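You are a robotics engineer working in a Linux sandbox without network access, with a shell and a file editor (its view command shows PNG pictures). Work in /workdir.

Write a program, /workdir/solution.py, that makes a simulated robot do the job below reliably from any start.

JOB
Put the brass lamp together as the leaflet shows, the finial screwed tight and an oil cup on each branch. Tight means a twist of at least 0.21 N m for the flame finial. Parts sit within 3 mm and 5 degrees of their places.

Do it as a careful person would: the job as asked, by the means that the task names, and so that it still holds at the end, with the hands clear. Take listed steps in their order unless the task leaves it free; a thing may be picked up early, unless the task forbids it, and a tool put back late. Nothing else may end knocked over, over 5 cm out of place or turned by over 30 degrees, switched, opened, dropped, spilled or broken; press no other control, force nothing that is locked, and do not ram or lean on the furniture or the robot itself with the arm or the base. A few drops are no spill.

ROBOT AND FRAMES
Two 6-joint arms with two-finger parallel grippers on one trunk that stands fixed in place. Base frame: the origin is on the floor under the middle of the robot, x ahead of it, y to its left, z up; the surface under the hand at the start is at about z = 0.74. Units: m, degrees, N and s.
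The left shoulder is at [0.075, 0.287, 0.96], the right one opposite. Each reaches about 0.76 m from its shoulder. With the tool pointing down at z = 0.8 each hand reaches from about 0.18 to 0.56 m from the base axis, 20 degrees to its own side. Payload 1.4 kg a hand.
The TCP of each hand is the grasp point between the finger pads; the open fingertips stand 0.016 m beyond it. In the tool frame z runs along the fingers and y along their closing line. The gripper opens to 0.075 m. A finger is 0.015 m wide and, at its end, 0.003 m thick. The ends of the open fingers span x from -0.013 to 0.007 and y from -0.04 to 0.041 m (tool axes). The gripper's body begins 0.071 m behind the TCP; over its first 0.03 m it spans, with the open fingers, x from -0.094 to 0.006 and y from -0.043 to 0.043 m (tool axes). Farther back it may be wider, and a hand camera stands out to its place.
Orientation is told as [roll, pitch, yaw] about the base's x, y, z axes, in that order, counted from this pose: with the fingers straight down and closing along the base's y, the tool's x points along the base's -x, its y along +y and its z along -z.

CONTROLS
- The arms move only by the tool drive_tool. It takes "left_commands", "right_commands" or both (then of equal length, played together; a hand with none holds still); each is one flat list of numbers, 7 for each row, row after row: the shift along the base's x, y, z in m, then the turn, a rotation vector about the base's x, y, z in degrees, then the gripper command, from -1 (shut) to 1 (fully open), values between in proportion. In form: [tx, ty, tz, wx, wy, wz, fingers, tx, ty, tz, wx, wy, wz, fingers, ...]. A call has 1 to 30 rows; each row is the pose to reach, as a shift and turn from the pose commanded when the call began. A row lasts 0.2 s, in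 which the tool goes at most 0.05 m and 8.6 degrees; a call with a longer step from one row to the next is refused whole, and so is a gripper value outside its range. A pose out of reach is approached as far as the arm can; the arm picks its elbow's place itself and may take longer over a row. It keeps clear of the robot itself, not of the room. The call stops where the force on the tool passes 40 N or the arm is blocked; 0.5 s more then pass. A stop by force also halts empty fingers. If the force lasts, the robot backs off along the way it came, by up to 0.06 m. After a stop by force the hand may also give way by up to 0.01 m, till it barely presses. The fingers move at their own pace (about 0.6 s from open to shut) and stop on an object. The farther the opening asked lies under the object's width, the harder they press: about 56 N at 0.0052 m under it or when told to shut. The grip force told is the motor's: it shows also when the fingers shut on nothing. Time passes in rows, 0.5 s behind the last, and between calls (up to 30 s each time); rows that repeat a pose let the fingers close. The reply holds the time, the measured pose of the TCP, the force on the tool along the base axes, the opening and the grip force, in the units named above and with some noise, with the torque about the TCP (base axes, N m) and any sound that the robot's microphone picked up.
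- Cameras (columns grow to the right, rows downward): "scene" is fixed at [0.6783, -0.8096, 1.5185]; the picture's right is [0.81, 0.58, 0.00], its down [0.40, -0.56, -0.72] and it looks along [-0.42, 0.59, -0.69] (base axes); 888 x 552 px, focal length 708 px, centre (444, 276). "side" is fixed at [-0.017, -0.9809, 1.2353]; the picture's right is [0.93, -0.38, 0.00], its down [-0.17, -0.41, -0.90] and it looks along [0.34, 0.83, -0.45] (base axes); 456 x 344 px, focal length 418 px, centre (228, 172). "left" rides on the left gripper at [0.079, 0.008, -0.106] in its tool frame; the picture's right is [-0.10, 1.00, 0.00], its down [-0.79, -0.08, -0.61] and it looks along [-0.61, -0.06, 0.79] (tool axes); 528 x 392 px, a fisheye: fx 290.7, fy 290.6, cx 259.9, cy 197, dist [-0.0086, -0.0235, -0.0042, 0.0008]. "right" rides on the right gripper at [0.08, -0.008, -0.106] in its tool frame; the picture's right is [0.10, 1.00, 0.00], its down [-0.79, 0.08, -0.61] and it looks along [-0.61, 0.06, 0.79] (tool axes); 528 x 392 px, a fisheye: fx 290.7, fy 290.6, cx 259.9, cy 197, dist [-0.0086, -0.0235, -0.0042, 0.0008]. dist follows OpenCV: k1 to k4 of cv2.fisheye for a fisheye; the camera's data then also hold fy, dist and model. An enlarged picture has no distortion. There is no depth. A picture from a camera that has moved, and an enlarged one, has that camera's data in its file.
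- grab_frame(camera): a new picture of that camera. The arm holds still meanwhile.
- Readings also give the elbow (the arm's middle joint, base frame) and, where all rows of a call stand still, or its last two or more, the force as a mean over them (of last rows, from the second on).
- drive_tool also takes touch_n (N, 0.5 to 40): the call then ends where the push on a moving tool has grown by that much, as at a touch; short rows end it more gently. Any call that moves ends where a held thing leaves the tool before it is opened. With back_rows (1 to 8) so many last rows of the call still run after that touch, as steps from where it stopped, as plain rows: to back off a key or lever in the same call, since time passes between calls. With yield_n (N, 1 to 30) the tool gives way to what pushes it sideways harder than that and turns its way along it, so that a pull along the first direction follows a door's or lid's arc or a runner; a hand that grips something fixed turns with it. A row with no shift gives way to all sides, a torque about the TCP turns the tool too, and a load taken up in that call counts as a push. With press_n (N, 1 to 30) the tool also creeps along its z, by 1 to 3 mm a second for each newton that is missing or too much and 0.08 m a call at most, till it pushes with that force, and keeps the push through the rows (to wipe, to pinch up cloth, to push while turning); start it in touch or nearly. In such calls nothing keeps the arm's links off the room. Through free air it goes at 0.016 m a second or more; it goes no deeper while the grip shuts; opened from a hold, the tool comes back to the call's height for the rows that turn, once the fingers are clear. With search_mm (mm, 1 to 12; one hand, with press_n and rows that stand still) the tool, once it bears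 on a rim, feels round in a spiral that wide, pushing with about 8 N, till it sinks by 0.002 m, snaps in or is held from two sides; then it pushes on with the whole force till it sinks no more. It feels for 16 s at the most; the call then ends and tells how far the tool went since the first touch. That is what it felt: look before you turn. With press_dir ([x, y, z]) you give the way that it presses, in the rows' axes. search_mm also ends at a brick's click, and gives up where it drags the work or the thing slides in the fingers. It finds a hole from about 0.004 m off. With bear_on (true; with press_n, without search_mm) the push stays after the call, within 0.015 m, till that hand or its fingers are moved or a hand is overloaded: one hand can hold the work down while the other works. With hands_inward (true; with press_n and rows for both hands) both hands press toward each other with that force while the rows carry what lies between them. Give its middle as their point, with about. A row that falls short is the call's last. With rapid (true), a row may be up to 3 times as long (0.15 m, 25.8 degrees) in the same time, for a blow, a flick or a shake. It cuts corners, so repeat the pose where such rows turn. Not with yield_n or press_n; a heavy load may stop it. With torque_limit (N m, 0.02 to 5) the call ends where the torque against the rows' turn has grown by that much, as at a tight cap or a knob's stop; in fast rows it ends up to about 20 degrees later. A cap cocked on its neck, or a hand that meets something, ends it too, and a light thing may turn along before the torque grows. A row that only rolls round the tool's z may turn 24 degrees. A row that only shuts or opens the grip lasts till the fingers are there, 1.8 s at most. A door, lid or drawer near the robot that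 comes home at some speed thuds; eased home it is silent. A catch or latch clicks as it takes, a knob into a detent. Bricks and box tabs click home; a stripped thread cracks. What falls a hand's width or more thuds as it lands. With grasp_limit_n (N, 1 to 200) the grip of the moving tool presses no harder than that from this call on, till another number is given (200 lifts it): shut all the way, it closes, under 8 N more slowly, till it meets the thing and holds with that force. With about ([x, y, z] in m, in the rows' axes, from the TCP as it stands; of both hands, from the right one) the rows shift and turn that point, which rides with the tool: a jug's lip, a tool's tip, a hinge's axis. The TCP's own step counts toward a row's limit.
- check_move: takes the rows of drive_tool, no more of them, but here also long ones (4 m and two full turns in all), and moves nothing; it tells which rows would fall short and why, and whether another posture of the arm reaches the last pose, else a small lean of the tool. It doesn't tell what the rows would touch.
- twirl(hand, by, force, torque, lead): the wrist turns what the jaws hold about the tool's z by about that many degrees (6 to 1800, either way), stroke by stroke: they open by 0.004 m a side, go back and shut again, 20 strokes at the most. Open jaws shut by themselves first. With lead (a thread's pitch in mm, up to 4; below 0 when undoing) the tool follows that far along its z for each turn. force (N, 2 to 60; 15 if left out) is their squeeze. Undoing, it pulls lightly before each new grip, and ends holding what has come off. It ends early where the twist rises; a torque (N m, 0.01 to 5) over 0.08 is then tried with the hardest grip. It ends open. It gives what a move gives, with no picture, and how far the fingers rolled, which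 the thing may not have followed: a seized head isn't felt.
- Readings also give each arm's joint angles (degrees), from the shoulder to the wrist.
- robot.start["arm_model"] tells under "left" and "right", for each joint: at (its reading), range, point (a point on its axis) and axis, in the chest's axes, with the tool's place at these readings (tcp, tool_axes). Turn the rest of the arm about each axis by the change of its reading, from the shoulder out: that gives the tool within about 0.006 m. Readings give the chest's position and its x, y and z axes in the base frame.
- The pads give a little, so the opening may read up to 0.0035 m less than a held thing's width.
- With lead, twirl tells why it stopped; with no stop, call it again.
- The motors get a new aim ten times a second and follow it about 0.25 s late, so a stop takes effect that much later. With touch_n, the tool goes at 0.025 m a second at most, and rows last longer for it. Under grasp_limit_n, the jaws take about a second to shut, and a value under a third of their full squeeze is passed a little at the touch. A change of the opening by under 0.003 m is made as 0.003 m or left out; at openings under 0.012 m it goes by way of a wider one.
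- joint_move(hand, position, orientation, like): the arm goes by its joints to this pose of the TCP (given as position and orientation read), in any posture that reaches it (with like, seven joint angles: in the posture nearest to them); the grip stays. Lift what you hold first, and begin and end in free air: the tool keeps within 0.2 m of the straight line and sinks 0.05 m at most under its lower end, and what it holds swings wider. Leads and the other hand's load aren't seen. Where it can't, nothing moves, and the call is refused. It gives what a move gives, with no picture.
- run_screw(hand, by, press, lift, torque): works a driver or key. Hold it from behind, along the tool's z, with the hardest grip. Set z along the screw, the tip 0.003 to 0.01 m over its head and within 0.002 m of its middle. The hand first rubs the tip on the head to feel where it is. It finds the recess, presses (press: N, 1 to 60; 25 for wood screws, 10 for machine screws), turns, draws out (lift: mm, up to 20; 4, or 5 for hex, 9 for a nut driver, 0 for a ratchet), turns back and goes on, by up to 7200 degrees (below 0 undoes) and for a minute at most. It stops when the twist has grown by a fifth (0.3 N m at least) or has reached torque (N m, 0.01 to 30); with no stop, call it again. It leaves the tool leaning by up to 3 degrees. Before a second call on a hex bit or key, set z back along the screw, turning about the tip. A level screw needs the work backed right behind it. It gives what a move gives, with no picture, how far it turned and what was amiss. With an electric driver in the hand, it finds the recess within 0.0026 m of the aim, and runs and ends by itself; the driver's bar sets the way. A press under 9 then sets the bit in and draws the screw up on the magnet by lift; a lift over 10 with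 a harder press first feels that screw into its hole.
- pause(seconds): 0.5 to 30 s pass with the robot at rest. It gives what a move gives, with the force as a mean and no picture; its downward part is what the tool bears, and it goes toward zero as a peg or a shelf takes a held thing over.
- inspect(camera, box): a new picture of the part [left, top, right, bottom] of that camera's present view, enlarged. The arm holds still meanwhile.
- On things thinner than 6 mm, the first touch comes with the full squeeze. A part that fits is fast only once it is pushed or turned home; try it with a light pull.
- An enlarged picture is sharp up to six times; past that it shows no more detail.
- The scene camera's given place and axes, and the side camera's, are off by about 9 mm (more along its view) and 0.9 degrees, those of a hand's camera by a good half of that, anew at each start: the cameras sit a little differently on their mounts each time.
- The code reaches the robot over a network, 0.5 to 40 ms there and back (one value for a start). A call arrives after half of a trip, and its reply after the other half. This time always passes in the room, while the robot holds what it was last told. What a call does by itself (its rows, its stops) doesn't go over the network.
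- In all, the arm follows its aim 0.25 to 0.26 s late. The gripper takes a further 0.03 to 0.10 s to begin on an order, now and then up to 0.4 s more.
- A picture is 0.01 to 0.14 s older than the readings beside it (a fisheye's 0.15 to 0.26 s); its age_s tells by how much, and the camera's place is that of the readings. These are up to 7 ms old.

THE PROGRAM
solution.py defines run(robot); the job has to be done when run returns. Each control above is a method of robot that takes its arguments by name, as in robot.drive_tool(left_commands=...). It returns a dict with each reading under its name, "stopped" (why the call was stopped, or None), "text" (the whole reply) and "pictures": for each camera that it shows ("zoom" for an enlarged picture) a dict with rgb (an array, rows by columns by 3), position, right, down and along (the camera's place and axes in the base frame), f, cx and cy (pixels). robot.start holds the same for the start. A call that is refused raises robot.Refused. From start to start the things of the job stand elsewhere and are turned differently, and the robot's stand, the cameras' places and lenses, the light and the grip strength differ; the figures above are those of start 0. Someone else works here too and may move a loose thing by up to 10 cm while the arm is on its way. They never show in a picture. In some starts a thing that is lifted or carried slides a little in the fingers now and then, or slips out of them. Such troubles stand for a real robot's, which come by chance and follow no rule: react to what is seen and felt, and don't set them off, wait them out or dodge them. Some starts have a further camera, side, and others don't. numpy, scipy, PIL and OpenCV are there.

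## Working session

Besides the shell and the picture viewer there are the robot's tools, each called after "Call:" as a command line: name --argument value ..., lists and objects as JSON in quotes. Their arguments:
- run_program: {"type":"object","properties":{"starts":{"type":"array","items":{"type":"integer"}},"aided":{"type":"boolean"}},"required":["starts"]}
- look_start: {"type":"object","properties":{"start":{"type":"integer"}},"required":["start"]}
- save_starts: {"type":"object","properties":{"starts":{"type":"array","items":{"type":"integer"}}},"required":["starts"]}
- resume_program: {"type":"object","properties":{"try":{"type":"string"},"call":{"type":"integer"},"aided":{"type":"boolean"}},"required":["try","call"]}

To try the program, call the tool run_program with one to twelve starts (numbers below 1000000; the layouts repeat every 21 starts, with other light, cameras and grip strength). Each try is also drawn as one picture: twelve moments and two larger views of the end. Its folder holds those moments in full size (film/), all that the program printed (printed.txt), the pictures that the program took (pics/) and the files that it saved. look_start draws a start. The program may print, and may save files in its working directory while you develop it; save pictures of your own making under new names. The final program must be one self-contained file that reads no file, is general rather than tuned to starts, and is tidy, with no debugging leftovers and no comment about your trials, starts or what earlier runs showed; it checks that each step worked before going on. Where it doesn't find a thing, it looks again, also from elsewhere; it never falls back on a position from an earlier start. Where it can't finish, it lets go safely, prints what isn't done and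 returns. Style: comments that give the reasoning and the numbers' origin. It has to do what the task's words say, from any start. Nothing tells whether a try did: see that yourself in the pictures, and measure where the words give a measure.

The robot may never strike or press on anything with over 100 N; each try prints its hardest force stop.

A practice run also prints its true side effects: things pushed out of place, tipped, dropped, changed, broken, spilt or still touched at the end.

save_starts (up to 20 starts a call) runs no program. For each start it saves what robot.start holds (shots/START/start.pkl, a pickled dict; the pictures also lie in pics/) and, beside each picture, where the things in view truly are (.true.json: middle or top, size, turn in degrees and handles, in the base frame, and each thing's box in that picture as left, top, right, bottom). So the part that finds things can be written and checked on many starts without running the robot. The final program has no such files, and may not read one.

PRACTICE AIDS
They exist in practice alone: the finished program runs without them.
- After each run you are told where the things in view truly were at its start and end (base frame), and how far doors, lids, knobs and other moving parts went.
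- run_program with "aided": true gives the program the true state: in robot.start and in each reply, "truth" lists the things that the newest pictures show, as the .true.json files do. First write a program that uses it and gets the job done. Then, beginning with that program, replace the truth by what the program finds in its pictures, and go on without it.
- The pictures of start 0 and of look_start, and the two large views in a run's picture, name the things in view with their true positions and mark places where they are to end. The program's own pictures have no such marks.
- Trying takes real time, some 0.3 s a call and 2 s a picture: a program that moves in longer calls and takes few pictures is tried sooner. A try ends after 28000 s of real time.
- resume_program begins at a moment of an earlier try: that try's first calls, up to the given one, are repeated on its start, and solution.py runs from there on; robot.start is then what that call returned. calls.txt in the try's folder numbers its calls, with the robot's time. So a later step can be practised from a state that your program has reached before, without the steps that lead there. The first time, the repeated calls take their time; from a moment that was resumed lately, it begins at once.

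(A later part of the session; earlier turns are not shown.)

```bash
cd /workdir/src; cat bench.py grips.py plan.py
```

```text
from space import *


# --- The parts, the cameras, and looking at the one with the other -------------------------------------------

# How each kind can rest on the table: the upward direction in its own axes and the height of its origin (mm).
UPRIGHT = ((0, 0, 1), 0)
RESTS = {kind: [UPRIGHT] for kind in ('foot', 'dish', 'stout', 'ring', 'slim', 'bowl', 'bead', 'cup')}
RESTS['branch'] = [((0.06, 1, 0), 6.6), ((0.06, -1, 0), 6.6), ((-0.36, 0, 0.93), 17), ((0.06, 0, 1), 17)]
RESTS['finial'] = [((0.22, 0.954, -0.2), 14.8), ((-0.22, 0.954, -0.2), 14.8)]
PUT_WAYS = {'branch': 2, 'finial': 1}    # how many of these are steady enough to put a part down in
LYING, TEETER = ('branch', 'finial'), doubt(0.0007, 2)      # these rest less surely than on a flat foot
ROUND = ('foot', 'dish', 'stout', 'slim', 'bead')     # these look alike however they are turned


def laid(kind, rest, R, place):
    """Poses of a part at rest in one of its ways, turned by R, with its middle over a place on the table."""
    up, height = unit(rest[0]), rest[1] / 1000
    R = R @ rot(unit(np.cross(up, UP) + [1e-9, 0, 0]) * np.radians(angle(up, UP)))
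    return pose(R, (place - R @ SHAPE[kind].centre) * [1, 1, 0] + [0, 0, TABLE + height])


def resting(shift, degrees):
    """Doubt of a thing that lies on a level face: free to slide and to turn, but not to rise or lean."""
    return doubt([shift, shift, 0.0002], [0.15, 0.15, degrees])


class Thing:
    """A part of the lamp: loose on the table, held by an arm, or fitted to another part."""

    def __init__(self, bench, kind, T, cov):
        self.kind, self.shape = kind, SHAPE[kind]
        self.fitted = self.lost = False
        self.failures = []
        self.frame = Frame(bench.belief, T, cov)
        self.shapes = [self.shape, SHAPE['rod']] if kind == 'foot' else [self.shape]

    @property
    def T(self):
        return self.frame.T

    @property
    def centre(self):
        return apply(self.T, self.shape.centre)

    def skin(self):
        return apply(self.T, np.vstack([shape.skin() for shape in self.shapes]))

    def failed(self, arm, grips):
        """A cost for the grips that are like one that has failed with this arm."""
        cost = np.zeros(len(grips))
        for who, G in self.failures:
            apart = norm(grips[:, :3, :3].reshape(-1, 9) - G[:3, :3].ravel()) + norm(grips[:, :3, 3] - G[:3, 3]) / 0.03
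            cost += (who is arm) * 1.2 * np.exp(-apart / 0.6)
        return cost

    def load(self):
        """A thinned-out skin, in the axes of the hand that holds the thing."""
        points = self.shape.skin()
        return apply(self.frame.local, points[::len(points) // 80 + 1])


class Bench:
    """The robot, and all that it knows of the table."""

    def __init__(self, robot):
        self.robot, self.belief = robot, Belief()
        self.things, self.clutter = [], np.zeros((0, 3))
        self.arms = [Arm(self, side) for side in SIDES]
        self.lenses = {name: View(picture) for name, picture in robot.start['pictures'].items()}
        self.cameras = {arm.side: arm.camera for arm in self.arms}
        self.fixed = [name for name in self.lenses if name not in SIDES]
        for name in self.fixed:     # the task: off by about 9 mm and 0.9 degrees
            self.cameras[name] = Frame(self.belief, self.lenses[name].read, doubt(0.009, 0.8))

    def other(self, arm):
        return self.arms[arm is self.arms[0]]

    def fitted(self, kind):
        return [thing for thing in self.things if thing.kind == kind and thing.fitted]

    def loose(self, kind):
        return [thing for thing in self.things if thing.kind == kind and not thing.fitted]

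    def note(self, reply):
        for arm in self.arms:
            arm.note(reply)
        return reply

    def snap(self, name, at=None, radius=0.0):
        """A camera's whole picture, or an enlarged one of a ball round a point; None if that is out of sight."""
        view = None
        if at is None:
            view = View(self.robot.grab_frame(camera=name)['pictures'][name])
        else:
            lens, P = self.lenses[name], apply(inv(self.cameras[name].T), at)
            middle, half = lens.project(P), max(radius / norm(P) * lens.f, lens.h / 12)
            if angle(P, UP) < 56 and (middle > 8).all() and (middle < [lens.w - 8, lens.h - 8]).all():
                low, high = np.maximum(middle - half, 0), np.minimum(middle + half, [lens.w, lens.h])
                box = [int(v) for v in (*low, *high)]
                view = View(self.robot.inspect(camera=name, box=box)['pictures']['zoom'])
        if view:
            view.camera, view.name = self.cameras[name], name
        return view

    def screen(self, camera, but=None, fingers=True, arms=None):
        """A test of which points the arms, and the parts but one, hide from a camera."""
        solids = [(shape, inv(t.T), 0.0005) for t in self.things if t is not but for shape in t.shapes]
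        balls = [np.zeros((0, 4))]
        for arm in self.arms if arms is None else arms:
            centres, radii = arm.balls()
            own = camera is arm.camera
            if fingers:
                margin = 0.0006 if own else 0.0015
                solids += [(SHAPE[name], inv(arm.T @ pose(p=[0, sign * arm.width / 2, 0])), margin)
                           for name, sign in (('finger', 1), ('thumb', -1))]
            solids.append((SHAPE['palm'], inv(arm.T), 0.0))
            if not own:
                balls.append(np.column_stack([centres, radii])[len(TIPS) + 16:])
        balls = np.vstack(balls)

        def hidden(eye, X):
            ray, C = X - eye, balls[:, :3] - eye
            t = np.clip(ray @ C.T / (ray * ray).sum(1)[:, None], 0, 1)
            out = (norm(ray[:, None] * t[..., None] - C) < balls[:, 3]).any(1)
            for shape, back, margin in solids:
                if not out.all():
                    out[~out] = shape.hides(apply(back, eye), apply(back, X[~out]), margin)
            return out
        hidden.solids = [([k for k in SHAPE if SHAPE[k] is s][0], b, m) for s, b, m in solids]  # DEV
        return hidden

    def trace(self, view, thing, shape=None):
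        """The thing's edges in a picture, as believed now."""
        cov = self.belief.spread(thing.frame, view.camera, thing.T[:3, 3])
        return Trace(view, view.camera.T, shape or thing.shape, thing.T, cov, self.screen(view.camera, thing))

    def accept(self, trace, frame):
        self.belief.learn(frame, trace.view.camera, trace.T, trace.A, trace.b)

    def measure(self, view, thing, shape=None, need=0.6):
        """Fit the thing in a picture and learn from it. True if it is there, False if not, None if hidden."""
        trace = self.trace(view, thing, shape) if view else None
        if not trace or not trace.draw() or trace.share < 0.2:
            return None
        holder = thing.frame.parent if thing.frame.parent in self.arms else None
        before, best = self.belief.cov, None
        # The filter may be too sure: a part can slide or swing in the fingers. The wider the doubt that
        # a match needs, the better it has to be.
        for shift, degrees, toll in ((0, 0, 0), (0.002, 2, 0.08), (0.006, 8, 0.16), (0.006, 18, 0.18))[:3 + bool(holder)]:
            self.belief.cov, starts = before.copy(), []
            if shift:
                thing.frame.loosen(doubt(shift, degrees) if holder else resting(shift / 2, degrees * (thing.kind not in ROUND)))
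                for arm in self.arms:
                    arm.loosen(doubt(shift / 2, shift * 110))
                if holder:
                    swings = [(1, 2)] + [(0, 1.2), (2, 1.2)] * (degrees > 10)
                    starts = [about(apply(holder.T, holder.pad), turn(holder.T[:3, axis], sign * k * degrees)) @ thing.T
                              for axis, k in swings for sign in (1, -1)]
            trace = self.trace(view, thing, shape).search(starts)
            show(trace, (thing.kind if shape is not SHAPE['tip'] else 'tip') + '+' * bool(shift), need + toll)  # DEV
            if trace.worth - toll > (best[0] if best else need):
                best = trace.worth - toll, trace, self.belief.cov
            if best and best[0] > 0.74:
                break
        self.belief.cov = best[2] if best else before
        if best:
            self.accept(best[1], thing.frame)
        return bool(best)

    def calibrate(self, arm):
        """Find the camera's true seat on the hand from the outlines of the fingers, at two openings."""
        good = 0
        for opening in (0.03, 0.06):
            arm.grip(opening)
            for view in (self.snap(arm.side), self.snap(arm.side, apply(arm.T, [0, 0, -0.005]), 0.055)):
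                cov = self.belief.spread(arm, arm.camera, arm.T[:3, 3])
                trace = Trace(view, arm.camera.T, jaws(arm.width), arm.T, cov, self.screen(arm.camera, fingers=False))
                ray = unit(arm.T[:3, 3] - arm.camera.T[:3, 3])
                trace = trace.search([] if good else [shifted(arm.T, ray * d) for d in (-0.008, 0.008)])
                show(trace, 'jaws', 0.7)  # DEV
                if trace.worth > 0.7:
                    self.accept(trace, arm)
                    good += 1
        return good >= 3
from bench import *


# --- Ways to hold each part ----------------------------------------------------------------------------------

def girdle(height, width, cost=0.0):
    """Pinches across a turned part at one height, from every side."""
    return [((0, 0, height), (np.cos(a), np.sin(a), 0), width, cost) for a in np.radians(np.arange(0, 180, 15))]


def askew(middle, across, thick, long):
    """Pinches up to 30 degrees off square, on a lying part that the arm can barely reach."""
    return [(middle, tuple(turn([0, 1, 0], a) @ across), thick * np.cos(np.radians(a)) + long * abs(np.sin(np.radians(a))),
             1 + abs(a) / 30) for a in (-30, -15, 15, 30)]


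# Each pinch: its middle (mm) and its direction in the part's axes, the width there (mm), and a cost that
# ranks a grip on flat faces or a tall cylinder before one on a lip or a tube.
PINCHES = {
    'dish': girdle(15.5, 24), 'bowl': girdle(21.5, 24), 'ring': girdle(9.5, 58), 'bead': girdle(7, 30),
    'stout': girdle(20, 38.7), 'slim': girdle(25, 26.4),
    'cup': [((1.7 * x, 1.7 * y, 27), (x, y, 0), 46.6, 0) for x, y, _ in circle(1, 0, 5)]
    + [((-18.6 * x, -18.6 * y, 23.5), tuple(unit([x, y, k])), 4 + 5 * k, 1.5 + k) for x, y, _ in circle(1, 0, 5) for k in (0.5, 1)],
    'finial': girdle(5.7, 26) + [((0, 0, 33), (0, 1, 0), 6, 0.3), ((0, 0, 32), (1, 0, 0), 31, 1.0)]
    + askew((0, 0, 5.7), (1, 0, 0), 26, 10),
    'branch': [((3.5, 0, 9), (0, 1, 0), 11.6, 0), ((20, 0, 26), (0, 1, 0), 10, 0.6), ((45, 0, 7.5), (0, 1, 0), 10, 0.8),
               ((0, 0, -8.5), (1, 0, 0), 11.8, 0.3), ((20, 0, 20), (0, 0, 1), 23.5, 0.8),
               ((44.5, 0, 7.3), (0, 0, 1), 11, 0.8), ((60, 0, 20.5), (1, 0, 0), 20, 1.0), ((60, 0, 20.5), (0, 1, 0), 20, 1.0)]
    + askew((0, 0, -8.5), (1, 0, 0), 11.8, 15) + askew((60, 0, 20.5), (1, 0, 0), 20, 2) + askew((44.5, 0, 7.3), (0, 0, 1), 11, 12),
}
# Places on the pads to pinch with (mm, tool axes), and their cost: the deeper, the more room for error.
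PADS = (((-2, 0, 4), 0.0), ((0, 0, 8), 0.1), ((0.5, 0, 10.3), 0.2), ((1, 0, 12), 0.4))
SPARE = 0.009       # m between each open finger and the part


class Grips:
    """All grips on one kind of part that keep the hand off the rest of it; T is the tool in the part's axes."""
    known = {}

    def __init__(self, kind):
        tree, found, tested = cKDTree(SHAPE[kind].skin()), [], {}
        for middle, across, width, cost in PINCHES[kind]:
            first = unit(np.cross(across, UP if abs(across[2]) < 0.9 else [1, 0, 0]))
            ahead = turn(across, np.arange(0, 360, 10)) @ first
            R = np.vstack([np.stack([np.cross(y, ahead), y + 0 * ahead, ahead], -1) for y in np.outer([1, -1], across)])
            for pad, more in PADS:
                T = pose(R, (middle - R @ pad) / 1000)
                case = middle, pad, None if kind in ROUND + ('ring',) else across     # round parts: one side will do
                if case not in tested:
                    centres, radii = hand_balls(T, width / 1000 + 0.0025)
                    gap = tree.query(centres, distance_upper_bound=0.04)[0] - radii
                    tested[case] = (gap[:, :len(TIPS)].min(1) > 0.0003) & (gap[:, len(TIPS):].min(1) > 0.004)
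                found += [(G, width / 1000, cost + more, np.array(pad) / 1000) for G in T[tested[case]]]
        self.T, self.width, self.cost, self.pad = map(np.array, zip(*found))

    @classmethod
    def of(cls, kind):
        if kind not in cls.known:
            cls.known[kind] = cls(kind)
        return cls.known[kind]


def opened(width, spare=SPARE):
    return np.minimum(width + 2 * spare, 0.075)


def standoff(T, by):
    """The tool drawn back from a part on the table: half along its fingers, half upward."""
    return shifted(T, by * unit(UP - T[..., :3, 2]))


def strain(arm, T):
    """Cost of tool poses that come near the end of a joint or of the reach; infinite beyond."""
    q, room = arm.reach(T)
    folded = np.maximum(np.abs(q[..., 4] - 90) - 55, 0) / 15    # wrist nearly locked: it swings wide for little
    return np.where(room > 1, 4 / np.maximum(room, 1) + folded, np.inf)


def crowding(gap, least):
    """Cost of a free distance: infinite under the least, and fading over the next centimetre."""
    return np.where(gap > least, 0.8 * np.exp(np.minimum(least - gap, 0) / 0.004), np.inf)
from grips import *


# --- Choosing arm, grip and seat -----------------------------------------------------------------------------

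ROD = 0.219         # height of the rod's tip
# Height at which each part sits on the rod: the foot's neck, then the parts' own heights added up.
LEVELS = {'dish': 0.0405, 'stout': 0.0605, 'ring': 0.1005, 'slim': 0.1185, 'bowl': 0.1685, 'bead': 0.1945,
          'finial': 0.2085}
STACK = ['foot', *LEVELS]
PEGS = {'branch': 0.016, 'cup': 0.009}      # length of a branch's tenon, and of its pin


def cheapest(bound, surcharge, limit=np.inf):
    """The least bound + surcharge and its place, the slow surcharge being worked out only where it may matter."""
    best, order = (limit, None), np.argsort(bound, axis=None)
    for start in range(0, min(order.size, 2400), 40):
        batch = order[start:start + 40]
        batch = batch[bound.flat[batch] < best[0] - 0.05]
        if not len(batch):
            break
        total = bound.flat[batch] + surcharge(*np.unravel_index(batch, bound.shape))
        if total.min() < best[0]:
            best = total.min(), np.unravel_index(batch[total.argmin()], bound.shape)
    return best


class Spots:
    """Poses on the table, to take a thing from or to put it down at."""

    def __init__(self, poses, extra=0.0):
        self.poses, self.extra, self.ignore = poses, extra, ()

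    def bound(self, arm, T, pad):
        cost = strain(arm, T)
        near = np.isfinite(cost)
        centres, radii = hand_balls(T[near], 0.04)
        low = (centres[..., 2] - radii - 0.004 * (SHUT_BALLS[:, 2] < -0.03)).min(-1) - TABLE
        cost[near] += strain(arm, standoff(T[near], 0.04)) / 2 + np.where(low > 0.0008, 0, np.inf)
        return cost + self.extra

    def surcharge(self, space, T, pad, width):
        q = space.arm.reach(np.array([T, standoff(T, 0.02)]))[0]
        return crowding(space.clearance(q, opened(width), floor=0.005).min(0), 0.003)


class Seats:
    """Poses on the lamp that a part may go to, straight down from depth above; each on its holder."""

    def __init__(self, kind, holders, places, ignore=()):
        self.kind, self.holders, self.places, self.ignore = kind, holders, np.array(places), ignore
        self.depth = PEGS[kind] if kind in PEGS else ROD - LEVELS[kind]

    @property
    def poses(self):
        return np.array([holder.T for holder in self.holders]) @ self.places

    def rest(self, holder, place):
        """How a part comes to rest at a place, and the doubt of that. A branch droops by its tenon's play."""
        droop = turn([0, 1, 0], 3.0 * (self.kind == 'branch'))
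        yaw = 0 if self.kind in ROUND else 1.5 if self.kind == 'branch' else 4
        return holder.T @ place @ pose(droop), doubt([0.0005, 0.0005, 0.0015], [1, 1, yaw])

    def swing(self, T, pad):
        """Degrees by which the hand has to swing down round its pinch, lest the rod's tip meet the palm.

        The palm begins 0.056 m behind the pinch; from 66 degrees on, the rod passes in front of it."""
        over = TABLE + ROD + 0.006 - (T[..., 2, 3] + (T[..., 2, :3] * pad).sum(-1))
        need = np.minimum(np.degrees(np.arccos(0.056 / np.maximum(over, 0.056))), 66)
        return np.maximum(need - np.degrees(np.arctan2(-T[..., 2, 0], -T[..., 2, 2])), 0) * (need > 0) * (self.kind in LEVELS)

    def bound(self, arm, T, pad):
        swing = self.swing(T, pad)
        top, low = shifted(T, (self.depth + 0.02) * UP), strain(arm, swung(T, pad, swing))
        # A part that is let go on the rod before it is down slides the rest of the way: possible, but rough.
        low = np.where(swing > 0, np.minimum(low, 3) + np.maximum(swing - 16, 0) / 20, low)
        return (strain(arm, top) + low) * 0.7

    def surcharge(self, space, T, pad, width):
        top, low = shifted(T, self.depth * UP), swung(T, pad, self.swing(T, pad))
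        gap = space.clearance(space.arm.reach(np.array([top, low]))[0], opened(width, 0.003))
        slides = self.swing(T, pad) > 0
        return crowding(gap[0], 0.001) + np.minimum(crowding(gap[1], 0.001), np.where(slides, 2, np.inf))


def swung(T, pad, degrees):
    """The tool swung round the pinch, its camera's side going down."""
    R = turn([0, -1, 0], degrees)
    return T @ pose(R, pad - (R @ pad[..., None])[..., 0])


class Way:
    """The cheapest way to bring a thing from a pose on the table to one of the goal's poses."""

    def __init__(self, bench, thing, goal, start=None, limit=np.inf):
        self.cost, self.arm = limit, None
        grips, table = Grips.of(thing.kind), Spots(thing.T if start is None else start)
        for arm in bench.arms:
            picks = table.poses @ grips.T
            first = grips.cost + table.bound(arm, picks, None) + thing.failed(arm, grips.T)
            usable = np.flatnonzero(np.isfinite(first))
            T, pads, widths = goal.poses @ grips.T[usable, None], grips.pad[usable], grips.width[usable]
            bound = first[usable, None] + goal.bound(arm, T, pads[:, None])
            space, crowd = Space(bench, arm, [thing, *goal.ignore], other=False), np.full(len(usable), np.nan)

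            def surcharge(i, j):
                new = np.unique(i[np.isnan(crowd[i])])
                crowd[new] = table.surcharge(space, picks[usable[new]], None, widths[new])
                total, free = crowd[i], np.isfinite(crowd[i])
                total[free] += goal.surcharge(space, T[i, j][free], pads[i][free], widths[i][free])
                return total

            cost, place = cheapest(bound, surcharge, self.cost)
            if place:
                self.cost, self.arm, self.grip, self.seat = cost, arm, usable[place[0]], place[1]


def best_seat(bench, arm, goal):
    """The goal's cheapest pose for what the arm holds, as it truly sits in the fingers."""
    T, space = goal.poses @ inv(arm.held.frame.local), Space(bench, arm, other=False)
    place = cheapest(goal.bound(arm, T, arm.pad), lambda j: goal.surcharge(space, T[j], arm.pad, arm.width))[1]
    if not place:
        raise Trouble(f'the {arm.held.kind} cannot be placed as it is held')
    return place[0]
```

```bash
cd /workdir/src; cat moves.py
```

```text
from plan import *


# --- Looking -------------------------------------------------------------------------------------------------

def park(bench, arm):
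    """Take the arm high up and out to its own side."""
    s = -MIRROR[arm.side]
    home = pose(tilted(35 * s, 25), [0.29, 0.47 * s, 1.02])
    if norm(difference(arm.T, home)[:3]) > 0.03:
        travel(bench, arm, home)


def glance(bench, camera, thing):
    """Measure a thing in an enlarged picture: true if it is there, false if not, None if it is out of sight."""
    reach = 3 * np.sqrt(np.trace(bench.belief.spread(thing.frame, bench.cameras[camera], thing.centre)[:3, :3]))
    return bench.measure(bench.snap(camera, thing.centre, thing.shape.radius + 0.008 + reach), thing)


def face(bench, arm, at, subjects, worker=None, poses=()):
    """Put the hand where its camera sees the subjects (things, with the shapes to look for) round a point.

    Beside a working arm it looks across that arm's own view, as things will be at the first of the poses
    which that arm is to take, and keeps clear of all of them."""
    azimuth, dip, distance = (a.ravel() for a in np.meshgrid(np.arange(-180, 180, 12), (5, 20, 35, 50, 65),
                                                             (0.22, 0.27, 0.33, 0.42)))
    # The point is put 14 degrees off the fingers' direction: well above the fingertips in the picture.
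    R, sight = tilted(azimuth, 76 - dip), tilted(azimuth, 90 - dip)[..., 2]
    T = pose(R, at - sight * distance[:, None] - R @ arm.camera.local[:3, 3])
    bound, space = strain(arm, T) + 5 * distance + np.abs(dip - 28) / 60, Space(bench, arm)
    if worker:
        centres, radii = worker.balls(worker.reach(np.array([worker.T, *poses]))[0])
        space.other = np.vstack(centres), np.tile(radii, len(centres))
        now, worker.T = worker.T, poses[0]
        bound += 2 * (unit(sight * [1, 1, 0]) @ unit((at - worker.camera.T[:3, 3]) * [1, 1, 0])) ** 2
    targets = [(shape, thing.T, None, bench.screen(arm.camera, thing, arms=[worker] * bool(worker))) for thing, shape in subjects]
    if worker:
        worker.T = now

    def surcharge(batch):
        cost = np.where(space.clearance(arm.reach(T[batch])[0], arm.width) > 0.022, 0, np.inf)
        for k in np.flatnonzero(cost == 0):
            for target in targets:
                trace = Trace(arm.lens, T[batch[k]] @ arm.camera.local, *target)
                cost[k] += 2.5 * (1 - trace.draw() * trace.share) ** 2
        return cost

    for _ in range(3):
        place = cheapest(bound, surcharge)[1]
        if place is None:
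            break
        log('face', arm.side, azimuth[place], dip[place], distance[place])  # DEV
        try:
            return travel(bench, arm, T[place])
        except Trouble:
            bound += 3 * (norm(T[:, :3, 3] - T[place][:3, 3]) < 0.08)


def whole(*things):
    return [(thing, thing.shape) for thing in things]


def compare(bench, subjects, cameras):
    """Measure things in the same pictures, where the errors of cameras and arms cancel.

    Gives, for each camera and thing, whether it was found (1), missed (-1) or out of sight (0)."""
    middles = np.array([apply(thing.T, shape.centre) for thing, shape in subjects])
    at = middles.mean(0)
    radius = max(norm(middle - at) + shape.radius for middle, (_, shape) in zip(middles, subjects))
    found = []
    for camera in cameras:
        view = bench.snap(camera, at, radius + 0.003)
        found.append([{True: 1, False: -1, None: 0}[bench.measure(view, *subject)] for subject in subjects])
    return np.array(found)


# --- Taking a part and putting it down -----------------------------------------------------------------------

SLIDING = doubt(0.0005, 1)      # how far a part commonly creeps in the fingers on its way


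def close_on(arm, thing, G, pad):
    """Shut the fingers on a thing, which they centre between them."""
    arm.grip(0.0, 200)
    off = apply(inv(arm.T), apply(thing.T @ G, pad))[1]
    thing.frame.put(shifted(thing.T, -off * arm.T[:3, 1]), doubt([0.0015, 0.0006, 0.0015], [2, 4, 2], arm.T[:3, :3]), arm)
    arm.held, arm.pad, arm.span = thing, pad, max(arm.width, 0.001)


def take(bench, arm, thing, k):
    """Take the thing off the table with its grip number k, and measure how it sits in the fingers."""
    grips = Grips.of(thing.kind)
    G, width, pad = grips.T[k], grips.width[k], grips.pad[k]
    thing.failures.append((arm, G))
    park(bench, bench.other(arm))
    arm.grip(opened(width))
    travel(bench, arm, standoff(thing.T @ G, 0.05))
    for by, within in ((0.012, 0.003), (0.0, 0.001)):
        thing.frame.loosen(resting(0.0005, 0 if thing.kind in ROUND else 0.5))
        if not glance(bench, arm.side, thing):
            thing.lost = True
            raise Trouble(f'the {thing.kind} is not where it was')
        arm.settle(standoff(thing.T @ G, by), within, 3)
    log('before close', difference(arm.T, thing.T @ G) * 1000)  # DEV
    DEV.width = width  # DEV
    close_on(arm, thing, G, pad)
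    log('closed', arm.width * 1000, width * 1000)  # DEV
    if not 0.45 * width - 0.002 < arm.width < width + 0.006:
        thing.frame.put(thing.T, resting(0.004, 5))
        thing.lost = True
        let_go(bench, arm)
        raise Trouble(f'the fingers missed the {thing.kind}')
    arm.follow([shifted(arm.T, 0.012 * UP), standoff(shifted(arm.T, 0.012 * UP), 0.04)], 0.01)
    if not glance(bench, arm.side, thing):
        raise Trouble(f'the {thing.kind} is not in the fingers as it should be')
    log('in hand', arm.width * 1000, difference(thing.frame.local, inv(G)) * [1e3, 1e3, 1e3, 57, 57, 57])  # DEV


def let_go(bench, arm, spare=SPARE):
    """Open the fingers as far as there is room, and draw them away."""
    space = Space(bench, arm)
    widths = opened(arm.width, np.linspace(spare, 0.003, 4))
    gap = space.clearance(np.tile(arm.q, (4, 1)), widths, floor=0.005)
    arm.held = None
    arm.relax()
    arm.grip(widths[np.argmax(np.minimum(gap, 0.002))])
    withdraw(bench, arm)


def put_down(bench, arm, spots):
    """Set the held thing down at the best of the spots."""
    thing, spot = arm.held, spots.poses[best_seat(bench, arm, spots)]
    log('put down', thing.kind, spot[:3, 3] * 100, heading(spot[:3, 0]), spot[2, :3])  # DEV
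    park(bench, bench.other(arm))
    travel(bench, arm, standoff(spot @ inv(thing.frame.local), 0.045))
    thing.frame.loosen(SLIDING)
    glance(bench, arm.side, thing)
    arm.follow([shifted(spot, 0.012 * UP) @ inv(thing.frame.local)])
    # The table is felt: the arm's height is known to a few millimetres only.
    for height in (0.004, -0.001, -0.006, -0.01):
        arm.follow([shifted(spot, height * UP) @ inv(thing.frame.local)], 0.003, free=False)
        log('   down', height * 1000, difference(thing.T, spot) * 1000, arm.force)  # DEV
        if thing.T[2, 3] - spot[2, 3] > height + 0.0045:
            break
    thing.frame.put(shifted(spot, (thing.T - spot)[:3, 3] * [1, 1, 0]), resting(0.003, 0 if thing.kind in ROUND else 4) + TEETER * (thing.kind in LYING))
    let_go(bench, arm)
    thing.lost = not glance(bench, arm.side, thing)


def rake(bench, thing):
    """Draw a part nearer that no grip can reach. With the camera turned to the side the hand can lie lower,
    and the tip of the shut fingers then gets 0.06 m farther than a pinch does."""
    skin, choices = thing.skin()[:, :2], []
    tree = cKDTree(skin)
    for arm in bench.arms:
        out = unit((thing.centre - SHOULDER[arm.side]) * [1, 1, 0])
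        tips = skin[::len(skin) // 60] + 0.016 * out[:2]
        tips = np.column_stack([tips, np.full(len(tips), TABLE + 0.004)])
        R = np.array([tilted(heading(out) + aside, tilt) @ turn(UP, roll)
                      for aside in (-15, 0, 15) for tilt in (35, 42, 48, 53, 57) for roll in (-90, -70, 70, 90)])
        T = pose(R, tips[:, None] - R @ [0, 0, 0.016])
        # Best is a tip that comes down beside the part, not on it, and pulls through its middle.
        wide = np.abs((tips - thing.centre) @ np.cross(UP, out)) / 0.015 + np.exp(-tree.query(tips[:, :2])[0] / 0.005) * 2
        space = Space(bench, arm, [thing], other=False)

        def surcharge(i, j):
            q = arm.reach(np.array([T[i, j], shifted(T[i, j], -0.05 * out)]))[0]
            return crowding(space.clearance(q, 0.0, floor=0.008).min(0), 0.003)

        cost, place = cheapest(wide[:, None] + strain(arm, T) / 2 + strain(arm, shifted(T, 0.035 * UP)) / 2, surcharge)
        if place:
            choices.append((cost, arm, T[place], out))
    if not choices:
        raise Trouble(f'the {thing.kind} is out of reach')
    cost, arm, T, out = min(choices, key=lambda choice: choice[0])
    log('RAKE', thing.kind, cost, arm.side, T[:3, 3] * 100, T[2, :3])  # DEV
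    park(bench, bench.other(arm))
    arm.grip(0.0)
    hold = inv(thing.T) @ T
    travel(bench, arm, shifted(T, 0.05 * UP - 0.02 * out))
    thing.lost = True
    if glance(bench, arm.side, thing):
        T = shifted(T, (thing.T @ hold - T)[:3, 3] * [1, 1, 0])
        arm.follow([shifted(T, 0.035 * UP)])
        arm.follow([shifted(T, -0.003 * UP)], 0.005, free=False)
        log('   raking', difference(arm.T, T) * 1000, arm.force)  # DEV
        arm.follow([shifted(T, -0.003 * UP - 0.055 * out)], 0.005, free=False)
        log('   raked', difference(arm.T, T) * 1000, arm.force)  # DEV
        arm.follow([shifted(arm.T, 0.04 * UP)], 0.008, free=False)
        thing.frame.put(shifted(thing.T, -0.04 * out), resting(0.015, 30))


# --- Fitting a part ------------------------------------------------------------------------------------------

class Fitting:
    """A held part on its way down to its seat."""

    def __init__(self, bench, arm, seats):
        j = best_seat(bench, arm, seats)
        self.bench, self.arm, self.thing, self.seats = bench, arm, arm.held, seats
        self.holder, self.place, self.depth = seats.holders[j], seats.places[j], seats.depth
        self.kind, self.aside = self.thing.kind, np.zeros(3)
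        self.below = self.holder if self.kind in PEGS else bench.fitted(STACK[STACK.index(self.kind) - 1])[0]
        self.subjects = [(self.holder, self.holder.shape if self.kind in PEGS else SHAPE['tip']), *whole(self.thing)]
        if self.kind == 'finial':   # little of the rod shows over the bead
            self.subjects.insert(0, *whole(self.below))

    def hand(self, height):
        """The tool's pose with the part so high above its seat."""
        return shifted(self.holder.T @ shifted(self.place, height * UP) @ inv(self.thing.frame.local), self.aside)

    def off(self):
        return difference(self.thing.T, self.holder.T @ self.place)

    def look(self):
        arm, bench = self.arm, self.bench
        found = compare(bench, self.subjects, [arm.side, bench.other(arm).side])
        if min(found[:, :-1].max(1).min(), found[:, -1].min()) < 1:
            found = np.vstack([found, compare(bench, self.subjects, bench.fixed)])
        if min(found[:, :-1].max(), found[:, -1].max()) < 1:
            raise Trouble(f'the {self.kind} and its seat are not both to be seen')
        log('off', self.off() * [1e3, 1e3, 1e3, 57, 57, 57], 'sd', np.sqrt(np.diag(self.bench.belief.spread(self.thing.frame, self.holder.frame, self.thing.T[:3, 3]))) * [1e4, 1e4, 1e4, 570, 570, 570])  # DEV

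    def approach(self):
        bench, arm, low = self.bench, self.arm, self.hand(self.depth * (self.kind == 'finial'))
        travel(bench, arm, self.hand(self.depth + 0.02))
        mouth = apply(self.holder.T @ self.place, [0, 0, self.depth * (self.kind != 'branch')])
        face(bench, bench.other(arm), mouth, self.subjects, arm,
             [self.hand(self.depth + 0.003), swung(low, arm.pad, self.seats.swing(low, arm.pad))])
        self.thing.frame.loosen(SLIDING)
        self.look()

    def line_up(self):
        """Hold the part 3 mm over the mouth, till fresh pictures show it there. Each move of the arm
        scatters by about 0.6 mm, so it is no use asking for much less."""
        self.aside = np.zeros(3)
        for _ in range(4):
            self.arm.settle(self.hand(self.depth + 0.003), 0.001)
            self.thing.frame.loosen(SLIDING / 9)
            self.look()
            if norm(self.off()[:2]) < 0.0012 and self.off()[2] < self.depth + 0.005:
                break

    def sink(self, height, stir=0.0):
        """Aim the part at a height above its seat, rubbing it round a circle of radius stir on the way."""
        round_trip = shifted(self.hand(height), circle(stir, 0, 10)[[*range(10), 0]]) if stir else []
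        self.arm.follow([*round_trip, self.hand(height)], 0.01 if stir else 0.002, free=False)
        log('   sink', height * 1000, stir * 1000, self.off() * [1e3, 1e3, 1e3, 57, 57, 57], self.arm.force)  # DEV

    def work_down(self, height, stirs=(0.002, 0.0035, 0.0035)):
        """Take the part down to that height, feeling for the way where it catches; false if it stays caught.

        It is never aimed more than 7 mm under where it is, so the soft arm presses with 3 or 4 N at most."""
        left = list(stirs)
        while self.off()[2] > height + 0.0015:
            before = self.off()[2]
            aim = max(before - 0.007, height - 0.003)
            self.sink(aim)
            while self.off()[2] > max(before - 0.003, height + 0.0015):
                if not left:
                    return False
                self.sink(aim, left.pop(0))
        return True

    def enter(self):
        """Get the part well on its way: on the rod, past the step where the thread ends, 14 mm down. The
        finial drops 3.5 mm before it meets the thread, and there it stands by itself."""
        way_in = {'branch': 0.008, 'cup': 0.006, 'finial': 0.003}.get(self.kind, 0.02)
        for _ in range(4):
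            self.line_up()
            if self.work_down(max(self.depth - way_in, 0.001)):
                if self.kind != 'finial':
                    return
                self.thing.frame.loosen(SLIDING)
                self.look()
                if self.off()[2] < self.depth - 0.0015 and norm(self.off()[:2]) < 0.002:
                    return
            self.sink(self.depth + 0.006)
            self.thing.frame.loosen(9 * SLIDING)
        raise Trouble(f'the {self.kind} does not go on')

    def lower(self):
        """Let a part down the rod as far as the hand can go. Before the rod's tip meets the palm, the hand
        swings down round its pinch, in a grip so light that the part stays upright."""
        arm, space = self.arm, Space(self.bench, self.arm)
        swing, done = self.seats.swing(self.hand(0), arm.pad), 0.0

        def go(height, degrees):
            T = swung(self.hand(height), arm.pad, degrees)
            q, room = arm.reach(T)
            if room < 1 or space.clearance(q, arm.width) < 0.001:
                return False
            arm.follow([T], 0.008, free=False)
            error = difference(arm.T, T)
            log('   lowered', height * 1000, degrees, error * 1000, arm.force)  # DEV
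            self.aside += 0.6 * error[:3] * [1, 1, 0]   # where the rod pushes the hand, it gives way
            return error[2] < 0.007 and norm(error[3:]) < 0.05

        for height in np.linspace(self.off()[2], -0.001, int(self.off()[2] / 0.018) + 2)[1:]:
            if swing > 3 and not done and self.seats.swing(self.hand(height - 0.005), arm.pad) > 0 and self.kind != 'ring':
                arm.grip(0.0, 14)
                done = swing
            if not go(height, done):
                break

    def press(self):
        """Push a branch or a cup home."""
        self.work_down(0.001)
        for beyond in (0.006, 0.014):
            self.sink(-beyond, 0.0015)
            if self.off()[2] < 0.0005:
                break

    def release(self):
        """Let go, and see whether the part sits on its seat."""
        thing, height = self.thing, (self.depth - 0.0035) * (self.kind == 'finial')
        thing.frame.put(*self.seats.rest(self.holder, shifted(self.place, height * UP)), self.holder.frame)
        let_go(self.bench, self.arm)
        thing.fitted = seated(self.bench, thing, self.below, self.place)
        thing.lost = not thing.fitted

    def run(self):
        self.approach()
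        self.enter()
        try:
            if self.kind != 'finial':
                self.press() if self.kind in PEGS else self.lower()
        except Trouble:     # what slips out of the fingers now is guided to its seat
            log('SLIPPED on the way down')  # DEV
        self.release()


def seated(bench, thing, below, place):
    """Whether the cameras see a part at its place, to within the 3 mm and 5 degrees of the task."""
    found = compare(bench, whole(below, thing), bench.cameras)[:, 1]
    if found.sum() < 1:
        face(bench, min(bench.arms, key=lambda arm: norm(SHOULDER[arm.side] - thing.centre)), thing.centre, whole(thing))
        found = np.r_[found, compare(bench, whole(below, thing), SIDES)[:, 1]]
    off = thing.frame.local[:3, 3] - place[:3, 3]
    log('seated', found, off * 1000, angle(thing.frame.local[:3, 2], UP))  # DEV
    return found.max() == 1 and found.sum() > -2 and norm(off) < 0.0025 + 0.0075 * (thing.kind == 'finial')
```

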